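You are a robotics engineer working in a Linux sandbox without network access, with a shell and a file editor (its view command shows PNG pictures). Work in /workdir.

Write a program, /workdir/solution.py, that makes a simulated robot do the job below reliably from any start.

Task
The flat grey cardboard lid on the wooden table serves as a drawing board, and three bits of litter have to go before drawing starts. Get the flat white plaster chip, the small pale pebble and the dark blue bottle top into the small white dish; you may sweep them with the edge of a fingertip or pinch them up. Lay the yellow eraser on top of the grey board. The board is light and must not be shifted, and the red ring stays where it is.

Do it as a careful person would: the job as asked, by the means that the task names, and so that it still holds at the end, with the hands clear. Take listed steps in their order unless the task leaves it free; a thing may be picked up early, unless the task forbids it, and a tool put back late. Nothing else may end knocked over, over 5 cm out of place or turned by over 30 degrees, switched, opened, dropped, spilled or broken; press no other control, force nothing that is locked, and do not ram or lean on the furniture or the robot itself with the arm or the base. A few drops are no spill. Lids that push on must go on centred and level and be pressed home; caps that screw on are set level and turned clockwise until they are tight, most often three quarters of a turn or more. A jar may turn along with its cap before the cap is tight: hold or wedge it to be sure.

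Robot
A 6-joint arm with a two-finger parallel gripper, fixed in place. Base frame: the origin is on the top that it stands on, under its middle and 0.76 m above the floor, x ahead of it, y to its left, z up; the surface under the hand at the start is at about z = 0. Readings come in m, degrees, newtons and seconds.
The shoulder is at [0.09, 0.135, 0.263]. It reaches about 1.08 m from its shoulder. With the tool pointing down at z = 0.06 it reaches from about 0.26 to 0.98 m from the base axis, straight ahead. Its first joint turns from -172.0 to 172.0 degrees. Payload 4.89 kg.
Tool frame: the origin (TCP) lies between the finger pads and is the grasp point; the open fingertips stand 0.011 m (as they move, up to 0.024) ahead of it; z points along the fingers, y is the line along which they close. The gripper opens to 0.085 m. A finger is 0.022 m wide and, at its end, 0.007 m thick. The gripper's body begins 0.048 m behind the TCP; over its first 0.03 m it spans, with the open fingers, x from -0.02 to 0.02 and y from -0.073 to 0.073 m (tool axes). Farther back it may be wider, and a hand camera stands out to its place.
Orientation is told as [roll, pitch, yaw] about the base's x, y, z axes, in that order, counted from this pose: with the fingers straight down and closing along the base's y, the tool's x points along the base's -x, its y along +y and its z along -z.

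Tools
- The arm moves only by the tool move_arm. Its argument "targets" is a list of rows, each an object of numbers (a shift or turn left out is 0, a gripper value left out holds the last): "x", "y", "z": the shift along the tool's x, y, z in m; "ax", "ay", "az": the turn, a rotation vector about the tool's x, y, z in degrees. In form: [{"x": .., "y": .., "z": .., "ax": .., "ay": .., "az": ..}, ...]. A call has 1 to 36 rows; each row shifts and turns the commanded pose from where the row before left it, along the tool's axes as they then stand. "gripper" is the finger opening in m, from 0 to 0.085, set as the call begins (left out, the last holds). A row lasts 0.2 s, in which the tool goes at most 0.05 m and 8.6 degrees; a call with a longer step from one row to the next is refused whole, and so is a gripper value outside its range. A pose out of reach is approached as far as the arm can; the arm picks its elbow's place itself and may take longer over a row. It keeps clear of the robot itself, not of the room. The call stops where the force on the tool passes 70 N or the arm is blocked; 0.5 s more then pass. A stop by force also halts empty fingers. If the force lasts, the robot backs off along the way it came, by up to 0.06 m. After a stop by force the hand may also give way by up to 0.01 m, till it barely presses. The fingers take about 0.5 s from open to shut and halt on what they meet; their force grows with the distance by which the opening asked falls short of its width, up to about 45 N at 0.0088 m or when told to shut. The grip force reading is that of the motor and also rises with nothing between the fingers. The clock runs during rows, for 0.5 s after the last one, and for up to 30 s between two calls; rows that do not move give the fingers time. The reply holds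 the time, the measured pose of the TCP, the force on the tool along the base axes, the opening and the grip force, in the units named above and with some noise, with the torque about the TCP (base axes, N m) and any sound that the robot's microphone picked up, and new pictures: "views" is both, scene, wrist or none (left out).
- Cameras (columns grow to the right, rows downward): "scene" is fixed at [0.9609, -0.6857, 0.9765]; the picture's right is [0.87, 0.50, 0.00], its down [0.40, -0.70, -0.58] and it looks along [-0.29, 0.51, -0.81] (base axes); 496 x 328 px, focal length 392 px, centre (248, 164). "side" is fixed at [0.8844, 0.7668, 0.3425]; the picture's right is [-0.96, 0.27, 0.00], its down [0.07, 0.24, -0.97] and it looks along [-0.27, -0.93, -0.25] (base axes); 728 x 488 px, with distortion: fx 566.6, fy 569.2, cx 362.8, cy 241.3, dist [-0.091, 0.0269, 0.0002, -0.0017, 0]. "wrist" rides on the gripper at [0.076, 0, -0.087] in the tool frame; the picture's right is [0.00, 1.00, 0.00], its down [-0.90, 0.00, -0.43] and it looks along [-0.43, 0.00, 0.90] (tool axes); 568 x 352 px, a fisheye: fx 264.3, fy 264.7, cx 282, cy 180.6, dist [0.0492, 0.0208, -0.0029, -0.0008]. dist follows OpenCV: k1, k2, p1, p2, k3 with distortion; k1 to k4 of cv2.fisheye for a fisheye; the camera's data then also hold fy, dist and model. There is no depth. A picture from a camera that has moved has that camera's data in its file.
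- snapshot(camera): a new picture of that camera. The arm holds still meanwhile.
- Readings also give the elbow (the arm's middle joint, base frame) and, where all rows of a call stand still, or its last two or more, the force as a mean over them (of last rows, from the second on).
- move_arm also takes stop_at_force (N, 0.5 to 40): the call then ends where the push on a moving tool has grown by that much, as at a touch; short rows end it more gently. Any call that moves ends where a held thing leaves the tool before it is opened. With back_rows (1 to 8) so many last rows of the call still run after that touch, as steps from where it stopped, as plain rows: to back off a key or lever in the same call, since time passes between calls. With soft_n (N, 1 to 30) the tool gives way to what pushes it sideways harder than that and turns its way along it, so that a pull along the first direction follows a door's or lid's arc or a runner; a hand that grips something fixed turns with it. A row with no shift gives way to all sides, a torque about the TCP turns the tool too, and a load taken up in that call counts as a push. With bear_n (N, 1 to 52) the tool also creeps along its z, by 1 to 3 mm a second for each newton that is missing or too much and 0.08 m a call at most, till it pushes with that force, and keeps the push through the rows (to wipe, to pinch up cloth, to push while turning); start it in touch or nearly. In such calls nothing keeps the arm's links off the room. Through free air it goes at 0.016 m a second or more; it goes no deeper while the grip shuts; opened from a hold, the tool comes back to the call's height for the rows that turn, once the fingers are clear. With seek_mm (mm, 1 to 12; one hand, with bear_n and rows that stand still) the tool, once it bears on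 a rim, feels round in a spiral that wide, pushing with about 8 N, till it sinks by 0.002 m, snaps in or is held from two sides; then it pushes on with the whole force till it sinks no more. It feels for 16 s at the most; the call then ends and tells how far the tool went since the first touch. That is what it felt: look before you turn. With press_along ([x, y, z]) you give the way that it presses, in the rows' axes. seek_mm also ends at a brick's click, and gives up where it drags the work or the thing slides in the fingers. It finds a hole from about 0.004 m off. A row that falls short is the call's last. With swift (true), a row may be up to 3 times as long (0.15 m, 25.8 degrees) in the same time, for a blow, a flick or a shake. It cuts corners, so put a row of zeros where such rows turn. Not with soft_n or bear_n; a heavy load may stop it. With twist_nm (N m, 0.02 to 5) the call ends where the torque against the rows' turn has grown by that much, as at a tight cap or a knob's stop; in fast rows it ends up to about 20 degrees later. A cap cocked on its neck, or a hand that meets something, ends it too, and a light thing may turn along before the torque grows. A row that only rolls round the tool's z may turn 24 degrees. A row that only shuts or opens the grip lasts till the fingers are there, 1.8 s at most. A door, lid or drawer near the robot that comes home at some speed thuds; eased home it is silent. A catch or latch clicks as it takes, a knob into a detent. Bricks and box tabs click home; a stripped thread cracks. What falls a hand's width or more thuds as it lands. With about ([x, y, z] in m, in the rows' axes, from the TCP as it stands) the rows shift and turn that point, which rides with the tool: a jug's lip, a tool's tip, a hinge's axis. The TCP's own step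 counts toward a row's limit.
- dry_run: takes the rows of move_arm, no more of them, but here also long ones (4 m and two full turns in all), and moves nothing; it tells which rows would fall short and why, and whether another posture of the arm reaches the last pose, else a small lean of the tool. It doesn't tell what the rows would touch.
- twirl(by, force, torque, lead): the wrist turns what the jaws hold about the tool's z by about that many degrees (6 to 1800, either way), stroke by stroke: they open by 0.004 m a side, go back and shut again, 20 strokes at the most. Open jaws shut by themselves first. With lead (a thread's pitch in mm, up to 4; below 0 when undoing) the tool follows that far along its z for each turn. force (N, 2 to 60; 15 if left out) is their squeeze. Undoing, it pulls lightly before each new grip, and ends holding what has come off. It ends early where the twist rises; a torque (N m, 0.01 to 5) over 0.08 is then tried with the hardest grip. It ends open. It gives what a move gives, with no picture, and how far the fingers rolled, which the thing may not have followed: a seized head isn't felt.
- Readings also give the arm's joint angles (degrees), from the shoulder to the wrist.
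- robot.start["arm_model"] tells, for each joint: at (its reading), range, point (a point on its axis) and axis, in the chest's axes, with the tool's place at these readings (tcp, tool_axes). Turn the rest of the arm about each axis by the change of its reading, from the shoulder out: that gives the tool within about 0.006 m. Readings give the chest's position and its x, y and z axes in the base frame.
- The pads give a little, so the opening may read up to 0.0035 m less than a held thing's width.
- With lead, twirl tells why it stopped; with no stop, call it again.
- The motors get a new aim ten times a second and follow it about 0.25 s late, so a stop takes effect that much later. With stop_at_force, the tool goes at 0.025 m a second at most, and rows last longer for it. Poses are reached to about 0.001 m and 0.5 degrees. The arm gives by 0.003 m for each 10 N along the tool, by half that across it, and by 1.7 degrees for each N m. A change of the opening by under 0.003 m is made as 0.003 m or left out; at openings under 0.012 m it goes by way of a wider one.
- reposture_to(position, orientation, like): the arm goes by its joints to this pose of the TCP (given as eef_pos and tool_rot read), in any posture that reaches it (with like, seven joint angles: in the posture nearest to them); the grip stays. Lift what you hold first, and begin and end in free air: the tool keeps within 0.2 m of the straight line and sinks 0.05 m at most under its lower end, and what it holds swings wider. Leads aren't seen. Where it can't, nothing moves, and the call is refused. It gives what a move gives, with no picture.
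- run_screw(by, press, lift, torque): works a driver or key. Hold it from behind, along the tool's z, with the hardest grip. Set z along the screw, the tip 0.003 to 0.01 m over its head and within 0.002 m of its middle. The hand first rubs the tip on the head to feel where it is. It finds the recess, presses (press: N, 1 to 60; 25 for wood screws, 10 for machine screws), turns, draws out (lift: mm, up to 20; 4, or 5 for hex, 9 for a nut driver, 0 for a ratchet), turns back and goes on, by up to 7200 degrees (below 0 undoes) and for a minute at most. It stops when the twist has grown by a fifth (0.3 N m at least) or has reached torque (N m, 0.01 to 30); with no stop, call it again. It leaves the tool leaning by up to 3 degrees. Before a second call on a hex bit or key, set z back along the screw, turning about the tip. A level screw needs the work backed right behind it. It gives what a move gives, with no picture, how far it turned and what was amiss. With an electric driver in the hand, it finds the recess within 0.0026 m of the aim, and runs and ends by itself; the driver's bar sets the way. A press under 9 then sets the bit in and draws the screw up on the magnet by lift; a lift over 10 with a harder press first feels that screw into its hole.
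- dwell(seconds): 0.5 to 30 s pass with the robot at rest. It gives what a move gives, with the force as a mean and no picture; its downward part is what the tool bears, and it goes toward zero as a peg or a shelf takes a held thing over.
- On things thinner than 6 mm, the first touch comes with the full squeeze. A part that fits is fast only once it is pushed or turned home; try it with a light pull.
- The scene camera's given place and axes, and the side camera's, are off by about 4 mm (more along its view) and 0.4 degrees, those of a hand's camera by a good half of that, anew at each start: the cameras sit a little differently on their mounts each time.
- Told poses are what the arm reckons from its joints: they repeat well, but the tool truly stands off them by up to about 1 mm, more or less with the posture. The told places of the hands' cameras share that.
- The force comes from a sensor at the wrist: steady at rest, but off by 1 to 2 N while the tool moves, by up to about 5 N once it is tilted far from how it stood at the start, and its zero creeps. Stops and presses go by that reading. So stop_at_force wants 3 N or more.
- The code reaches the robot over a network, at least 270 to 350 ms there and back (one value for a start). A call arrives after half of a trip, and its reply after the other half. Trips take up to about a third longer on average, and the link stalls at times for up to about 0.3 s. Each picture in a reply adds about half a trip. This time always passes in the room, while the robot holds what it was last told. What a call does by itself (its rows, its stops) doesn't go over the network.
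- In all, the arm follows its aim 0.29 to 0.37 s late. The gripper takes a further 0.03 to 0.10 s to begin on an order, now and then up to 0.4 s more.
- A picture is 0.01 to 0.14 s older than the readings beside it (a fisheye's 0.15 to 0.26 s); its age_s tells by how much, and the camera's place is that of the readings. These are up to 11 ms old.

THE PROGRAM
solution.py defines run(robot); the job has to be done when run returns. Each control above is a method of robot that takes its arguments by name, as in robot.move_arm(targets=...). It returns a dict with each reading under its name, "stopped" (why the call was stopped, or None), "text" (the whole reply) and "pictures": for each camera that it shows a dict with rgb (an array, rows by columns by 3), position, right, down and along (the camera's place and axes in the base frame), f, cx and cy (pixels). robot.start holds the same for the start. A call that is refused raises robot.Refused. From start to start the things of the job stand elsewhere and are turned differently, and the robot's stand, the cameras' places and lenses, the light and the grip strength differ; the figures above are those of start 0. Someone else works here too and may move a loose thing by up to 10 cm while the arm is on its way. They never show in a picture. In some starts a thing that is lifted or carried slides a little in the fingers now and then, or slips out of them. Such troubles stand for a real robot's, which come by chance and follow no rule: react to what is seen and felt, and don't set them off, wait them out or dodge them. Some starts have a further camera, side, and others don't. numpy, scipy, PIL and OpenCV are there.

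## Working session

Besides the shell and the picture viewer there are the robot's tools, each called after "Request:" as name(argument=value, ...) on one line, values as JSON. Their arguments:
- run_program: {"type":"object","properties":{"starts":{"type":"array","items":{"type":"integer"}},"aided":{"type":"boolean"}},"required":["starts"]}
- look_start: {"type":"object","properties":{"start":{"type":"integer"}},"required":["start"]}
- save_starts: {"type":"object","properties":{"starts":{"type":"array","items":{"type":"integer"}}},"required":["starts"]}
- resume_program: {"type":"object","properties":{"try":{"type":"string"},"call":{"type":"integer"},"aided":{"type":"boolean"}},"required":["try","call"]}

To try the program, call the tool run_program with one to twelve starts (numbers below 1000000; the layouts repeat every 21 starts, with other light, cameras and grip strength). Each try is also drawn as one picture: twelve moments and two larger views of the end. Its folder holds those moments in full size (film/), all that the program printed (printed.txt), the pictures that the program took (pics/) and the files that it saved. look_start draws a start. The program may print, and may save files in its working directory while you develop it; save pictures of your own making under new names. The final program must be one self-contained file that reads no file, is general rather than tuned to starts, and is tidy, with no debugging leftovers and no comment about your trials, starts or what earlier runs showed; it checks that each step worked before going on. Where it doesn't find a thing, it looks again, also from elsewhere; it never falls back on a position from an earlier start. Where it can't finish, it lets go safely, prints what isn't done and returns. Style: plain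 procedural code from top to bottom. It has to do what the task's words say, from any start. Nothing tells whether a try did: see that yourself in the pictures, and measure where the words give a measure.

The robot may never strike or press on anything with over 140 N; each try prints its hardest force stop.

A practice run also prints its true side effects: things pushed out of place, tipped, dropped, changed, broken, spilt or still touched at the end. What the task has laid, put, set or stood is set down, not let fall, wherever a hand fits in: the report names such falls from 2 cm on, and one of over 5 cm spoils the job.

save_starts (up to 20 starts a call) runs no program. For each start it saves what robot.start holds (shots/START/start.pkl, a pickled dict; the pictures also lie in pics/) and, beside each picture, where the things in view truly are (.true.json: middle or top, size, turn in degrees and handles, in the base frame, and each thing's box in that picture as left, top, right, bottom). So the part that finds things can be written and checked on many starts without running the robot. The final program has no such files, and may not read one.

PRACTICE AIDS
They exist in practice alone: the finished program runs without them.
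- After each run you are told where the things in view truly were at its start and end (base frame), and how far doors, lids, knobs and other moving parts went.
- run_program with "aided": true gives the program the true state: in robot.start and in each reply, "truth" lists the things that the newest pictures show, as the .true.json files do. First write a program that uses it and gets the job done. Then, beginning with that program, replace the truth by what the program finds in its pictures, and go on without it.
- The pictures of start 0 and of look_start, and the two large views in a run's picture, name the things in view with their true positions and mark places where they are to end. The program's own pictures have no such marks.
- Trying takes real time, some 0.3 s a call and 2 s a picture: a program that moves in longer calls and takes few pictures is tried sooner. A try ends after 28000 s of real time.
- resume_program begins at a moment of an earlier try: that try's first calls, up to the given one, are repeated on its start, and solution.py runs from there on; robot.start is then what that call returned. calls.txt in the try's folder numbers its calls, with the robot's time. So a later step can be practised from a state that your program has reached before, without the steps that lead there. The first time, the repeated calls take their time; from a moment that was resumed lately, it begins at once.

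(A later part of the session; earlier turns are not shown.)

Request:
run_program(starts=[503,505,509,512,513,514,515,516,517,518,519,520], aided=true)

```text
start 503: the program ran to its end; ended at 266 s after 141 calls; force stops 0; side effects: none; picture: runs/021_start503/film.png
truly, at the start (base frame, m): plaster chip middle [0.554, -0.29, 0.031], turned -27.0 degrees; trinket dish middle [0.595, -0.523, 0.012], turned -44.0 degrees; pebble middle [0.497, -0.375, 0.032], turned -27.0 degrees; bottle top middle [0.432, -0.284, 0.034], turned -27.0 degrees; eraser middle [0.647, 0.211, 0.005], turned 142.0 degrees; shoe box lid middle [0.468, -0.303, 0.014], turned -27.0 degrees
truly, at the end (base frame, m): plaster chip middle [0.584, -0.535, 0.011], turned 56.0 degrees; trinket dish middle [0.595, -0.523, 0.012], turned -44.0 degrees; pebble middle [0.59, -0.519, 0.012], turned 37.0 degrees; bottle top middle [0.611, -0.517, 0.014], turned 40.0 degrees; eraser middle [0.469, -0.303, 0.033], turned 54.0 degrees; shoe box lid middle [0.468, -0.303, 0.014], turned -27.0 degrees; curtain ring middle [0.713, -0.135, 0.005], turned -45.0 degrees
The plaster chip slipped out of the fingers.
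The pebble slipped out of the fingers.
The bottle top slipped out of the fingers.
The eraser slipped out of the fingers.
Done: the litter is in the dish and the eraser lies on the board.
t 266.3 calls 141 cpu 11

start 505: the program ran to its end; ended at 314 s after 159 calls; force stops 0; side effects: none; picture: runs/021_start505/film.png
truly, at the start (base frame, m): plaster chip middle [0.508, -0.268, 0.031], turned 33.0 degrees; trinket dish middle [0.909, -0.258, 0.012], turned -115.0 degrees; pebble middle [0.553, -0.36, 0.032], turned 33.0 degrees; bottle top middle [0.442, -0.371, 0.034], turned 33.0 degrees; eraser middle [0.509, 0.117, 0.005], turned 127.0 degrees; shoe box lid middle [0.476, -0.349, 0.014], turned 33.0 degrees; curtain ring middle [0.65, 0.047, 0.005], turned 0.0 degrees
truly, at the end (base frame, m): plaster chip middle [0.904, -0.271, 0.011], turned 73.0 degrees; trinket dish middle [0.909, -0.258, 0.012], turned -115.0 degrees; pebble middle [0.925, -0.25, 0.012], turned 120.0 degrees; bottle top middle [0.899, -0.241, 0.014], turned 20.0 degrees; eraser middle [0.475, -0.347, 0.033], turned 50.0 degrees; shoe box lid middle [0.476, -0.349, 0.014], turned 33.0 degrees
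The plaster chip slipped out of the fingers.
The pebble slipped out of the fingers.
The bottle top slipped out of the fingers.
The eraser slipped out of the fingers.
Done: the litter is in the dish and the eraser lies on the board.
t 313.9 calls 159 cpu 11

start 509: the program ran to its end; ended at 296 s after 159 calls; force stops 0; side effects: none; picture: runs/021_start509/film.png
truly, at the start (base frame, m): plaster chip middle [0.808, -0.047, 0.031], turned 74.0 degrees; trinket dish middle [0.54, 0.146, 0.012], turned 94.0 degrees; pebble middle [0.903, -0.086, 0.032], turned 74.0 degrees; bottle top middle [0.826, -0.167, 0.034], turned 74.0 degrees; eraser middle [0.513, -0.312, 0.005], turned 114.0 degrees; shoe box lid middle [0.837, -0.129, 0.014], turned 74.0 degrees; curtain ring middle [0.516, -0.149, 0.005], turned 135.0 degrees
truly, at the end (base frame, m): plaster chip middle [0.543, 0.133, 0.011], turned 109.0 degrees; trinket dish middle [0.54, 0.146, 0.012], turned 94.0 degrees; pebble middle [0.547, 0.162, 0.012], turned -3.0 degrees; bottle top middle [0.522, 0.149, 0.014], turned 81.0 degrees; eraser middle [0.84, -0.13, 0.033], turned 81.0 degrees; shoe box lid middle [0.837, -0.129, 0.014], turned 74.0 degrees; curtain ring middle [0.516, -0.149, 0.005], turned 135.0 degrees
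The plaster chip slipped out of the fingers.
The pebble slipped out of the fingers.
The bottle top slipped out of the fingers.
The eraser slipped out of the fingers.
Done: the litter is in the dish and the eraser lies on the board.
t 295.9 calls 159 cpu 11

start 512: the program ran to its end; ended at 302 s after 159 calls; force stops 0; side effects: none; picture: runs/021_start512/film.png
truly, at the start (base frame, m): plaster chip middle [0.312, -0.39, 0.031], turned -173.0 degrees; trinket dish middle [0.606, -0.473, 0.012], turned 155.0 degrees; pebble middle [0.311, -0.287, 0.032], turned -173.0 degrees; bottle top middle [0.415, -0.327, 0.034], turned -173.0 degrees; eraser middle [0.598, -0.242, 0.005], turned 143.0 degrees; shoe box lid middle [0.376, -0.331, 0.014], turned -173.0 degrees; curtain ring middle [0.666, -0.256, 0.005], turned -45.0 degrees
truly, at the end (base frame, m): plaster chip middle [0.597, -0.483, 0.011], turned -129.0 degrees; trinket dish middle [0.606, -0.473, 0.012], turned 155.0 degrees; pebble middle [0.621, -0.472, 0.012], turned 114.0 degrees; bottle top middle [0.603, -0.451, 0.022], turned 16.0 degrees; eraser middle [0.466, -0.293, 0.033], turned -170.0 degrees; shoe box lid middle [0.376, -0.331, 0.014], turned -173.0 degrees; curtain ring middle [0.666, -0.256, 0.005], turned -45.0 degrees
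The plaster chip slipped out of the fingers.
The pebble slipped out of the fingers.
The bottle top slipped out of the fingers.
The eraser slipped out of the fingers.
Done: the litter is in the dish and the eraser lies on the board.
t 302.1 calls 159 cpu 13

start 513: the program ran to its end; ended at 314 s after 160 calls; force stops 0; side effects: none; picture: runs/021_start513/film.png
truly, at the start (base frame, m): plaster chip middle [0.544, -0.448, 0.031], turned -36.0 degrees; trinket dish middle [0.792, -0.448, 0.012], turned 168.0 degrees; pebble middle [0.475, -0.524, 0.032], turned -36.0 degrees; bottle top middle [0.425, -0.425, 0.034], turned -36.0 degrees; eraser middle [0.712, -0.182, 0.005], turned 56.0 degrees; shoe box lid middle [0.457, -0.448, 0.014], turned -36.0 degrees; curtain ring middle [0.65, -0.083, 0.005], turned 0.0 degrees
truly, at the end (base frame, m): plaster chip middle [0.786, -0.46, 0.011], turned -123.0 degrees; trinket dish middle [0.792, -0.448, 0.012], turned 168.0 degrees; pebble middle [0.807, -0.443, 0.012], turned -56.0 degrees; bottle top middle [0.785, -0.43, 0.014], turned -55.0 degrees; eraser middle [0.455, -0.446, 0.033], turned 41.0 degrees; shoe box lid middle [0.457, -0.448, 0.014], turned -36.0 degrees
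The plaster chip slipped out of the fingers.
The pebble slipped out of the fingers.
The bottle top slipped out of the fingers.
The eraser slipped out of the fingers.
Done: the litter is in the dish and the eraser lies on the board.
t 313.4 calls 160 cpu 11

start 514: the program ran to its end; ended at 338 s after 169 calls; force stops 0; side effects: none; picture: runs/021_start514/film.png
truly, at the start (base frame, m): plaster chip middle [0.812, -0.131, 0.031], turned -144.0 degrees; trinket dish middle [0.568, 0.244, 0.012], turned 160.0 degrees; pebble middle [0.761, -0.042, 0.032], turned -144.0 degrees; bottle top middle [0.872, -0.025, 0.034], turned -144.0 degrees; eraser middle [0.39, -0.286, 0.005], turned -151.0 degrees; shoe box lid middle [0.839, -0.049, 0.014], turned -144.0 degrees; curtain ring middle [0.46, -0.035, 0.005], turned 135.0 degrees
truly, at the end (base frame, m): plaster chip middle [0.581, 0.234, 0.011], turned -155.0 degrees; trinket dish middle [0.569, 0.242, 0.012], turned 159.0 degrees; pebble middle [0.565, 0.252, 0.012], turned -165.0 degrees; bottle top middle [0.551, 0.234, 0.014], turned -113.0 degrees; eraser middle [0.839, -0.049, 0.033], turned -94.0 degrees; shoe box lid middle [0.84, -0.049, 0.014], turned -144.0 degrees; curtain ring middle [0.46, -0.035, 0.005], turned 135.0 degrees
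The plaster chip slipped out of the fingers.
The pebble slipped out of the fingers.
The bottle top slipped out of the fingers.
The eraser slipped out of the fingers.
Done: the litter is in the dish and the eraser lies on the board.
t 338.0 calls 169 cpu 12

start 515: the program ran to its end; ended at 412 s after 219 calls; force stops 0; side effects: none; picture: runs/021_start515/film.png
truly, at the start (base frame, m): plaster chip middle [0.417, -0.059, 0.031], turned 168.0 degrees; trinket dish middle [0.773, 0.008, 0.012], turned -138.0 degrees; pebble middle [0.449, 0.038, 0.032], turned 168.0 degrees; bottle top middle [0.535, -0.032, 0.034], turned 168.0 degrees; eraser middle [0.499, 0.339, 0.005], turned 57.0 degrees; shoe box lid middle [0.496, -0.024, 0.014], turned 168.0 degrees; curtain ring middle [0.476, 0.29, 0.005], turned 0.0 degrees
truly, at the end (base frame, m): 
The plaster chip slipped out of the fingers.
The pebble slipped out of the fingers.
The pebble slipped out of the fingers.
The pebble slipped out of the fingers.
The bottle top slipped out of the fingers.
The eraser slipped out of the fingers.
Done: the litter is in the dish and the eraser lies on the board.
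t 412.3 calls 219 cpu 15

start 516: the program ran to its end; ended at 315 s after 157 calls; force stops 0; side effects: none; picture: runs/021_start516/film.png
truly, at the start (base frame, m): plaster chip middle [0.442, -0.491, 0.031], turned 155.0 degrees; trinket dish middle [0.652, -0.109, 0.012], turned 45.0 degrees; pebble middle [0.495, -0.403, 0.032], turned 155.0 degrees; bottle top middle [0.563, -0.492, 0.034], turned 155.0 degrees; eraser middle [0.287, -0.512, 0.005], turned 55.0 degrees; shoe box lid middle [0.527, -0.475, 0.014], turned 155.0 degrees
truly, at the end (base frame, m): plaster chip middle [0.654, -0.12, 0.011], turned -102.0 degrees; trinket dish middle [0.652, -0.109, 0.012], turned 45.0 degrees; pebble middle [0.667, -0.096, 0.012], turned 126.0 degrees; bottle top middle [0.641, -0.093, 0.014], turned 168.0 degrees; eraser middle [0.433, -0.489, 0.033], turned 48.0 degrees; shoe box lid middle [0.527, -0.475, 0.014], turned 155.0 degrees; curtain ring middle [0.267, -0.2, 0.005], turned 90.0 degrees
The plaster chip slipped out of the fingers.
The plaster chip slipped out of the fingers.
The pebble slipped out of the fingers.
The bottle top slipped out of the fingers.
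The eraser slipped out of the fingers.
Done: the litter is in the dish and the eraser lies on the board.
t 315.2 calls 157 cpu 11

start 517: the program ran to its end; ended at 321 s after 161 calls; force stops 0; side effects: none; picture: runs/021_start517/film.png
truly, at the start (base frame, m): plaster chip middle [0.676, -0.637, 0.031], turned -76.0 degrees; trinket dish middle [0.715, -0.194, 0.012], turned 27.0 degrees; pebble middle [0.575, -0.65, 0.032], turned -76.0 degrees; bottle top middle [0.601, -0.542, 0.034], turned -76.0 degrees; eraser middle [0.264, -0.572, 0.005], turned 123.0 degrees; shoe box lid middle [0.61, -0.581, 0.014], turned -76.0 degrees
truly, at the end (base frame, m): plaster chip middle [0.717, -0.207, 0.011], turned 76.0 degrees; trinket dish middle [0.715, -0.194, 0.012], turned 27.0 degrees; pebble middle [0.73, -0.184, 0.012], turned 145.0 degrees; bottle top middle [0.705, -0.179, 0.014], turned -86.0 degrees; eraser middle [0.61, -0.581, 0.033], turned 44.0 degrees; shoe box lid middle [0.61, -0.581, 0.014], turned -76.0 degrees; curtain ring middle [0.36, -0.384, 0.005], turned 90.0 degrees
The plaster chip slipped out of the fingers.
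The pebble slipped out of the fingers.
The bottle top slipped out of the fingers.
The eraser slipped out of the fingers.
Done: the litter is in the dish and the eraser lies on the board.
t 320.6 calls 161 cpu 12

start 518: the program ran to its end; ended at 332 s after 169 calls; force stops 0; side effects: none; picture: runs/021_start518/film.png
truly, at the start (base frame, m): plaster chip middle [0.376, -0.479, 0.031], turned 146.0 degrees; trinket dish middle [0.267, -0.264, 0.012], turned -22.0 degrees; pebble middle [0.442, -0.401, 0.032], turned 146.0 degrees; bottle top middle [0.496, -0.499, 0.034], turned 146.0 degrees; eraser middle [-0.001, -0.632, 0.005], turned 46.0 degrees; shoe box lid middle [0.462, -0.477, 0.014], turned 146.0 degrees
truly, at the end (base frame, m): plaster chip middle [0.259, -0.274, 0.011], turned -142.0 degrees; trinket dish middle [0.267, -0.263, 0.012], turned -22.0 degrees; pebble middle [0.277, -0.265, 0.014], turned 123.0 degrees; bottle top middle [0.269, -0.243, 0.014], turned 107.0 degrees; eraser middle [0.463, -0.476, 0.033], turned 40.0 degrees; shoe box lid middle [0.462, -0.477, 0.014], turned 146.0 degrees
The plaster chip slipped out of the fingers.
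The pebble slipped out of the fingers.
The bottle top slipped out of the fingers.
The eraser slipped out of the fingers.
Done: the litter is in the dish and the eraser lies on the board.
t 331.9 calls 169 cpu 13

start 519: the program ran to its end; ended at 308 s after 165 calls; force stops 0; side effects: none; picture: runs/021_start519/film.png
truly, at the start (base frame, m): plaster chip middle [0.459, -0.399, 0.031], turned 19.0 degrees; trinket dish middle [0.665, -0.369, 0.012], turned 86.0 degrees; pebble middle [0.48, -0.499, 0.032], turned 19.0 degrees; bottle top middle [0.37, -0.482, 0.034], turned 19.0 degrees; eraser middle [0.638, 0.021, 0.005], turned -31.0 degrees; shoe box lid middle [0.408, -0.469, 0.014], turned 19.0 degrees
truly, at the end (base frame, m): plaster chip middle [0.656, -0.379, 0.011], turned 60.0 degrees; trinket dish middle [0.665, -0.369, 0.012], turned 86.0 degrees; pebble middle [0.679, -0.367, 0.012], turned -52.0 degrees; bottle top middle [0.658, -0.352, 0.014], turned 8.0 degrees; eraser middle [0.408, -0.466, 0.033], turned -143.0 degrees; shoe box lid middle [0.407, -0.469, 0.014], turned 19.0 degrees
The plaster chip slipped out of the fingers.
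The pebble slipped out of the fingers.
The bottle top slipped out of the fingers.
The eraser slipped out of the fingers.
Done: the litter is in the dish and the eraser lies on the board.
t 308.0 calls 165 cpu 12

start 520: the program ran to its end; ended at 301 s after 159 calls; force stops 0; side effects: none; picture: runs/021_start520/film.png
truly, at the start (base frame, m): plaster chip middle [0.323, -0.447, 0.031], turned 23.0 degrees; trinket dish middle [0.706, -0.583, 0.012], turned -143.0 degrees; pebble middle [0.352, -0.545, 0.032], turned 23.0 degrees; bottle top middle [0.241, -0.537, 0.034], turned 23.0 degrees; eraser middle [0.477, -0.222, 0.005], turned 31.0 degrees; shoe box lid middle [0.278, -0.521, 0.014], turned 23.0 degrees
truly, at the end (base frame, m): plaster chip middle [0.696, -0.592, 0.011], turned -131.0 degrees; trinket dish middle [0.706, -0.583, 0.012], turned -143.0 degrees; pebble middle [0.726, -0.584, 0.012], turned 102.0 degrees; bottle top middle [0.707, -0.563, 0.014], turned 9.0 degrees; eraser middle [0.277, -0.521, 0.033], turned 23.0 degrees; shoe box lid middle [0.278, -0.521, 0.014], turned 23.0 degrees
The plaster chip slipped out of the fingers.
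The pebble slipped out of the fingers.
The bottle top slipped out of the fingers.
The eraser slipped out of the fingers.
Done: the litter is in the dish and the eraser lies on the board.
t 300.5 calls 159 cpu 11
```

```bash
cd /workdir && wc -l dev/prog.py && sed -n 1,330p dev/prog.py
```

```text
847 dev/prog.py
"""Pinch three bits of litter off the drawing board into the dish, then lay the eraser on the board.

The scene camera tells roughly where things are, the wrist camera fixes each place just before the
hand goes there, and every height is felt by a light touch. Lengths are in metres, angles in degrees.
"""
import cv2
import numpy as np
from scipy.spatial.transform import Rotation

CHIP, PEBBLE, CAP, ERASER = 'plaster chip', 'pebble', 'bottle top', 'eraser'
BOARD, DISH, RING = 'board', 'dish', 'ring'
LITTER, PALE = (CHIP, PEBBLE, CAP), (CHIP, PEBBLE)

# Length, width and height of the things.
SIZE = {CHIP: (0.039, 0.019, 0.005), PEBBLE: (0.030, 0.016, 0.011), CAP: (0.028, 0.028, 0.011),
        ERASER: (0.035, 0.018, 0.010), RING: (0.038, 0.038, 0.010),
        BOARD: (0.275, 0.220, 0.028), DISH: (0.110, 0.110, 0.024)}
BOARD_TOP, DISH_RIM, DISH_RADIUS = SIZE[BOARD][2], SIZE[DISH][2], SIZE[DISH][0] / 2
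DISH_FLOOR, DISH_FLOOR_RADIUS = 0.008, 0.030

# How far over a thing's underside the fingertips take it.
GRIP_HEIGHT = {CHIP: 0.0012, PEBBLE: 0.0016, CAP: 0.004, ERASER: 0.002}

# Places on the dish's floor that leave room for the fingers: distance and bearing from its middle, and yaw.
DISH_PLACES = {CHIP: (0.013, -90, 0), PEBBLE: (0.016, 47, 63), CAP: (0.018, 142, -33)}

# The hand is steered by its pinch point, where the shut fingertips end.
PINCH = 0.0243
FINGERS_DOWN = np.diag([-1.0, 1.0, -1.0])
OPEN, SQUEEZE, FINGER_WIDTH, FINGER_THICKNESS = 0.085, 0.005, 0.022, 0.007
TOUCH_FORCE = 3

# Heights of the pinch point, and how far the hand goes in one row.
CARRY_HEIGHT, HOVER_HEIGHT, DISH_VIEW_HEIGHT, NEAR_VIEW_HEIGHT, WIDE_VIEW_HEIGHT = 0.047, 0.055, 0.08, 0.13, 0.22
FREE_STEP, CARRY_STEP, SLOW_STEP, TURN_STEP, MOST_ROWS = 0.04, 0.025, 0.008, 7.0, 36

# The arm: first axis, shoulder height, sideways offset, wrist links, and the stretch it is held to.
FIRST_AXIS, SHOULDER_HEIGHT, ARM_OFFSET = np.array([0.06, 0.0]), 0.263, 0.133
WRIST_LINK, HAND_LINK, STRETCH = 0.0997, 0.242 + PINCH, 0.805
NEAREST, FARTHEST = 0.26, 1.06

# The least scores at which the chip and the pebble count as seen against the white of the dish.
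CHIP_LEAST, PEBBLE_LEAST = 0.033, 0.065

# How often the whole job is gone through, and how often one thing is tried in a round.
ROUNDS, ATTEMPTS = 2, 6


# ---------------------------------------------------------------- geometry

def unit(angle):
    return np.array([np.cos(np.radians(angle)), np.sin(np.radians(angle))])


def wrap(angle, about=0.0, period=180.0):
    return about + (angle - about + period / 2) % period - period / 2


def outward(xy):
    """The direction from the arm's first axis to a place."""
    return np.degrees(np.arctan2(xy[1] - FIRST_AXIS[1], xy[0] - FIRST_AXIS[0]))


def distance(a, b):
    return float(np.hypot(a[0] - b[0], a[1] - b[1]))


def shape(kind, centre=(0.0, 0.0), angle=0.0, **more):
    """A thing's outline seen from above, with its length along the angle."""
    return {'kind': kind, 'centre': np.array(centre[:2], float), 'angle': float(angle), 'ground': 0.0,
            'length': SIZE[kind][0], 'width': SIZE[kind][1], **more}


def outside(thing, points):
    """How far points lie outside a thing's outline; negative inside."""
    corner = 0.0 if thing['kind'] in (BOARD, ERASER) else thing['width'] / 2
    offset = np.asarray(points)[..., :2] - thing['centre']
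    along = np.abs(offset @ unit(thing['angle'])) - thing['length'] / 2 + corner
    across = np.abs(offset @ unit(thing['angle'] + 90)) - thing['width'] / 2 + corner
    beyond = np.hypot(np.maximum(along, 0), np.maximum(across, 0))
    return beyond + np.minimum(np.maximum(along, across), 0) - corner


def square_grid(half, cell):
    steps = np.arange(-round(half / cell), round(half / cell) + 1) * cell
    return np.stack(np.meshgrid(steps, steps), -1)


def finger_points(yaw, opening):
    """The fingertips' footprint around the pinch point."""
    return np.array([along * unit(yaw) + side * (opening / 2 + depth) * unit(yaw + 90)
                     for along in np.linspace(-FINGER_WIDTH / 2, FINGER_WIDTH / 2, 5)
                     for side in (-1, 1) for depth in (0, FINGER_THICKNESS)])


def tip_length(opening):
    """How far the fingertips stand ahead of the TCP; they swing forward as they close."""
    return np.sqrt(0.0575 ** 2 - (opening / 2 - 0.0055) ** 2) - 0.033


def tool_pose(reading):
    turn = Rotation.from_euler('xyz', reading['tool_rot'], degrees=True)
    return np.array(reading['eef_pos']), turn.as_matrix() @ FINGERS_DOWN


def pose_for(point, yaw):
    """TCP and tool axes for a pinch point: fingers down, leaning outward only as much as the reach needs."""
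    plane = np.sqrt(max(distance(point, FIRST_AXIS) ** 2 - ARM_OFFSET ** 2, 0.0))
    for lean in np.radians(np.arange(0, 30, 0.5)):
        out = plane - HAND_LINK * np.sin(lean) - WRIST_LINK * np.cos(lean)
        up = point[2] + HAND_LINK * np.cos(lean) - WRIST_LINK * np.sin(lean) - SHOULDER_HEIGHT
        if np.hypot(out, up) < STRETCH:
            break
    hinge = unit(outward(point) - np.degrees(np.arctan2(ARM_OFFSET, plane)) - 90)
    turn = Rotation.from_rotvec(lean * np.array([*hinge, 0])) * Rotation.from_euler('z', yaw, degrees=True)
    axes = turn.as_matrix() @ FINGERS_DOWN
    return point - PINCH * axes[:, 2], axes


# ---------------------------------------------------------------- pictures

def project(picture, points):
    """Pixel columns and rows of base-frame points; -1 for points behind the camera."""
    offset = points - picture['position']
    x, y, z = (offset @ picture[axis] for axis in ('right', 'down', 'along'))
    if picture.get('model') == 'fisheye':
        radius = np.hypot(x, y) + 1e-9
        angle = np.arctan2(radius, z)
        scale = angle * np.polyval([*picture['dist'][::-1], 1], angle ** 2) / radius
    else:
        scale = 1 / np.maximum(z, 1e-6)
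    column = picture['cx'] - 0.5 + picture['f'] * x * scale
    row = picture['cy'] - 0.5 + picture.get('fy', picture['f']) * y * scale
    return np.where(z > 0.01, np.stack([column, row]), -1).astype(np.float32)


def at_height(picture, xy, z_from, z_to):
    """Where the line of sight through a point at one height meets another height."""
    eye = picture['position']
    return eye[:2] + (xy - eye[:2]) * (eye[2] - z_to) / (eye[2] - z_from)


def clear_pixels(picture, reading):
    """Mask of the wrist camera's pixels that show neither the hand, its load nor the lens's dark corners."""
    rows, columns = np.indices(picture['rgb'].shape[:2])
    clear = (np.hypot(columns - picture['cx'], rows - picture['cy']) < 1.15 * picture['f']).astype(np.uint8)
    position, axes = tool_pose(reading)
    inner, tip = reading['grip_width'] / 2 - 0.004, tip_length(reading['grip_width']) + 0.003
    parts = [(0.022, -0.075, 0.075, -0.065, -0.045)]
    if reading['grip_width'] < OPEN / 2:
        parts.append((0.022, -inner - 0.004, inner + 0.004, -0.045, tip))
    for side in (-1, 1):
        parts.append((0.014, side * inner, side * (inner + 0.018), tip - 0.045, tip))
        parts.append((0.022, side * inner, side * 0.080, -0.065, tip - 0.036))
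    for x, y0, y1, z0, z1 in parts:
        box = np.stack(np.meshgrid([-x, x], np.linspace(y0, y1, 5), [z0, z1]), -1).reshape(-1, 3)
        pixels = project(picture, position + box @ axes.T).T
        cv2.fillConvexPoly(clear, cv2.convexHull(pixels.astype(np.int32)), 0)
    return clear


def picture_of(reading, camera, mount_error=(0.0, 0.0, 0.0)):
    """A reading's picture with the mask of its usable pixels, and with the wrist camera's place corrected."""
    picture = dict(reading['pictures'][camera])
    picture['clear'] = np.ones(picture['rgb'].shape[:2], np.uint8)
    if camera == 'wrist':
        picture['position'] = picture['position'] - tool_pose(reading)[1] @ mount_error
        picture['clear'] = clear_pixels(picture, reading)
    return picture


def top_view(picture, centre, half, z, cell):
    """The picture redrawn as a map of the level plane at height z.

    'light' is the logarithm of green; 'red' and 'blue' are those of red and of blue over green."""
    xy = square_grid(half, cell) + centre[:2]
    columns, rows = project(picture, np.dstack([xy, np.full(xy.shape[:2], z)]))
    rgb = cv2.GaussianBlur(picture['rgb'].astype(np.float32), (0, 0), 0.7)
    rgb = cv2.remap(rgb, columns, rows, cv2.INTER_LINEAR, borderMode=cv2.BORDER_REPLICATE)
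    red, green, blue = np.log(rgb + 4).transpose(2, 0, 1)
    seen = cv2.remap(picture['clear'], columns, rows, cv2.INTER_NEAREST) > 0
    return {'xy': xy, 'cell': cell, 'seen': seen, 'light': green, 'red': red - green, 'blue': blue - green}


def slide(values, kernel):
    return cv2.filter2D(values.astype(np.float32), -1, kernel.astype(np.float32), borderType=cv2.BORDER_CONSTANT)


def share_seen(view, stencil):
    return slide(view['seen'], stencil / stencil.sum())


def mean_under(view, values, stencil):
    """Mean of the seen values under a stencil laid on each cell."""
    return slide(values * view['seen'], stencil / stencil.sum()) / np.maximum(share_seen(view, stencil), 0.05)


def mean_of(values, mask):
    return float(values[mask].mean()) if mask.any() else 0.0


def spread_under(view, values, stencil):
    return np.sqrt(np.maximum(mean_under(view, values ** 2, stencil) - mean_under(view, values, stencil) ** 2, 0))


def edge_directions(view, values):
    """Which way the values rise at each cell, as a vector whose length nears 1 at a clear edge."""
    smooth = cv2.GaussianBlur(values, (0, 0), max(0.0015 / view['cell'], 0.7))
    slope_y, slope_x = np.gradient(smooth, view['cell'])
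    strength = np.hypot(slope_x, slope_y) + 10
    return slope_x / strength, slope_y / strength


def morph(view, values, operation, diameter):
    size = 2 * max(round(diameter / view['cell'] / 2), 1) + 1
    values = values.astype(np.uint8) if values.dtype == bool else values
    return cv2.morphologyEx(values, operation, cv2.getStructuringElement(cv2.MORPH_ELLIPSE, (size, size)))


def best_matches(view, kind, scores, angles, least):
    """Up to three separate peaks of the score maps (one map for each angle), best first."""
    best, which, found = np.max(scores, 0), np.argmax(scores, 0), []
    while best.max() > least and len(found) < 3:
        cell = np.unravel_index(best.argmax(), best.shape)
        found.append(shape(kind, view['xy'][cell], angles[which[cell]], score=float(best[cell])))
        best[np.linalg.norm(view['xy'] - view['xy'][cell], axis=-1) < SIZE[kind][1]] = -1
    return found


def is_wood(view):
    return view['red'] > np.clip(0.2 + 0.2 * (view['light'] - 4.7), 0.18, 0.35)


def is_grey(view):
    return np.exp(-((view['red'] - 0.11) / 0.14) ** 4 - (view['blue'] / 0.1) ** 4
                  - ((view['light'] - 4.55) / 0.65) ** 4)


# ---------------------------------------------------------------- finding things in a picture

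def match_board(picture, centre, half, cell, angles, least):
    view = top_view(picture, centre, half, BOARD_TOP, cell)
    grey, points, scores = is_grey(view), square_grid(0.18, cell), []
    edges = [edge_directions(view, values) for values in (view['light'], 2 * view['red'])]
    for angle in angles:
        gap = outside(shape(BOARD, angle=angle), points)
        outline = 0
        for normal, size in zip((unit(angle), unit(angle + 90)), SIZE[BOARD]):
            crossing = np.max([np.abs(x * normal[0] + y * normal[1]) for x, y in edges], 0)
            sides = (np.abs(gap) < cell) & (np.abs(points @ normal) > size / 2 - cell)
            outline += mean_under(view, crossing, sides) / 2
        face = mean_under(view, grey, gap < 0) * np.minimum(share_seen(view, gap < 0) / 0.7, 1)
        scores.append(face * outline / (1 + (spread_under(view, view['red'], gap < -0.012) / 0.05) ** 2))
    return best_matches(view, BOARD, scores, angles, least)


def find_boards(picture, centre, half):
    """Even grey rectangles of the board's size."""
    found = []
    for rough in match_board(picture, centre, half + 0.15, 0.008, np.arange(0, 180, 6), 0.1):
        found += match_board(picture, rough['centre'], 0.22, 0.003, rough['angle'] + np.arange(-6, 7, 1.5), 0.28)[:1]
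    return found


def find_dishes(picture, centre, half):
    """Even white discs of the dish's size with a round rim."""
    cell = max(half / 250, 0.001)
    view = top_view(picture, centre, half + DISH_RADIUS, DISH_RIM, cell)
    rise_x, rise_y = edge_directions(view, view['light'] - 2 * view['red'])
    strength = np.hypot(rise_x, rise_y) * view['seen']
    points = square_grid(DISH_RADIUS + 0.006, cell)
    radius = np.linalg.norm(points, axis=-1)
    # Tripled angles reward only those edges that face the middle closely.
    rising, inward = 3 * np.arctan2(rise_y, rise_x), 3 * np.arctan2(-points[..., 1], -points[..., 0])
    roundness = []
    for size in DISH_RADIUS * np.array([0.96, 1.0, 1.04]):
        rim = np.exp(-((radius - size) / cell) ** 2)
        facing = sum(slide(strength * wave(rising), rim * wave(inward)) for wave in (np.cos, np.sin))
        roundness.append(facing / rim.sum() / np.maximum(share_seen(view, rim), 0.7))
    wall = (radius > DISH_FLOOR_RADIUS + 0.004) & (radius < DISH_RADIUS - 0.008)
    white = (np.abs(view['red'] - 0.1) < 0.18) & (np.abs(view['blue'] + 0.13) < 0.17) & (view['light'] > 4.4)
    whiteness = mean_under(view, white, wall) ** 2 / (1 + (spread_under(view, view['red'], wall) / 0.1) ** 2)
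    return best_matches(view, DISH, [np.max(roundness, 0) * whiteness], [0], 0.35)


def patches(view, mask, least_area):
    """The convex outlines of a mask's patches, each as a mask."""
    hulls = map(cv2.convexHull, cv2.findContours(mask, cv2.RETR_EXTERNAL, cv2.CHAIN_APPROX_SIMPLE)[0])
    return [cv2.fillConvexPoly(np.zeros_like(mask), hull, 1) for hull in hulls
            if least_area < cv2.contourArea(hull) * view['cell'] ** 2 < 0.002]


def coloured_patches(view):
    """Patches in the colours of the small things, as pairs of kind and mask."""
    light, red, blue = view['light'], view['red'], view['blue']
    raised = morph(view, light + blue / 2, cv2.MORPH_TOPHAT, 0.03) > 0.3
    pale = raised & (red < 0.3) & (blue < 0.02) & (blue > -0.45) & (light > 4.5)
    pale = morph(view, pale & view['seen'], cv2.MORPH_OPEN, 0.002)
    found = []
    for body in patches(view, pale, 0.00035):
        core = morph(view, body, cv2.MORPH_ERODE, 0.005) > 0
        if core.any() and light[core].std() < 0.1:
            found.append((CHIP, body))
            pale[body > 0] = 0
    yellow = np.clip(40 * (light - 2.5 * red - blue), 0, 255).astype(np.uint8)
    usual = cv2.medianBlur(yellow, 2 * round(0.035 / view['cell']) + 1)
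    masks = {PEBBLE: pale > 0,
             CAP: (blue > 0.03 + 0.4 * np.maximum(red, 0.1)) & (light < 4.9),
             ERASER: (yellow > usual + 22.0) & (blue < -0.55) & (red < 0.55),
             RING: (red > 0.5) & (red + blue > 0.4)}
    for kind, mask in masks.items():
        mask = morph(view, morph(view, mask & view['seen'], cv2.MORPH_OPEN, 0.002), cv2.MORPH_CLOSE, 0.007)
        found += [(kind, body) for body in patches(view, mask, 0.00012)]
    return found


def size_fit(picture, thing):
    """How well a patch has its kind's size, from 0 to 1; blur makes far things look larger."""
    blur = 3 * np.linalg.norm(picture['position'] - [*thing['centre'], 0]) / picture['f']
    seen, true = np.array([thing['length'], thing['width']]), np.array(SIZE[thing['kind']][:2])
    return np.exp(-np.sum((np.log(seen / np.clip(seen, true, true + blur)) / (0.45, 0.7)) ** 2))


def find_small_things(picture, centre, half, board, dish):
    """Small things with the height that they lie at, and a score for their size and surroundings."""
    plane = 0.005
    view = top_view(picture, centre, half, plane, max(half / 400, 0.0007))
    over_board = outside(board, at_height(picture, view['xy'], plane, BOARD_TOP + 0.005))
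    over_dish = outside(dish, at_height(picture, view['xy'], plane, DISH_RIM))
    off_board = outside(board, view['xy'])
```

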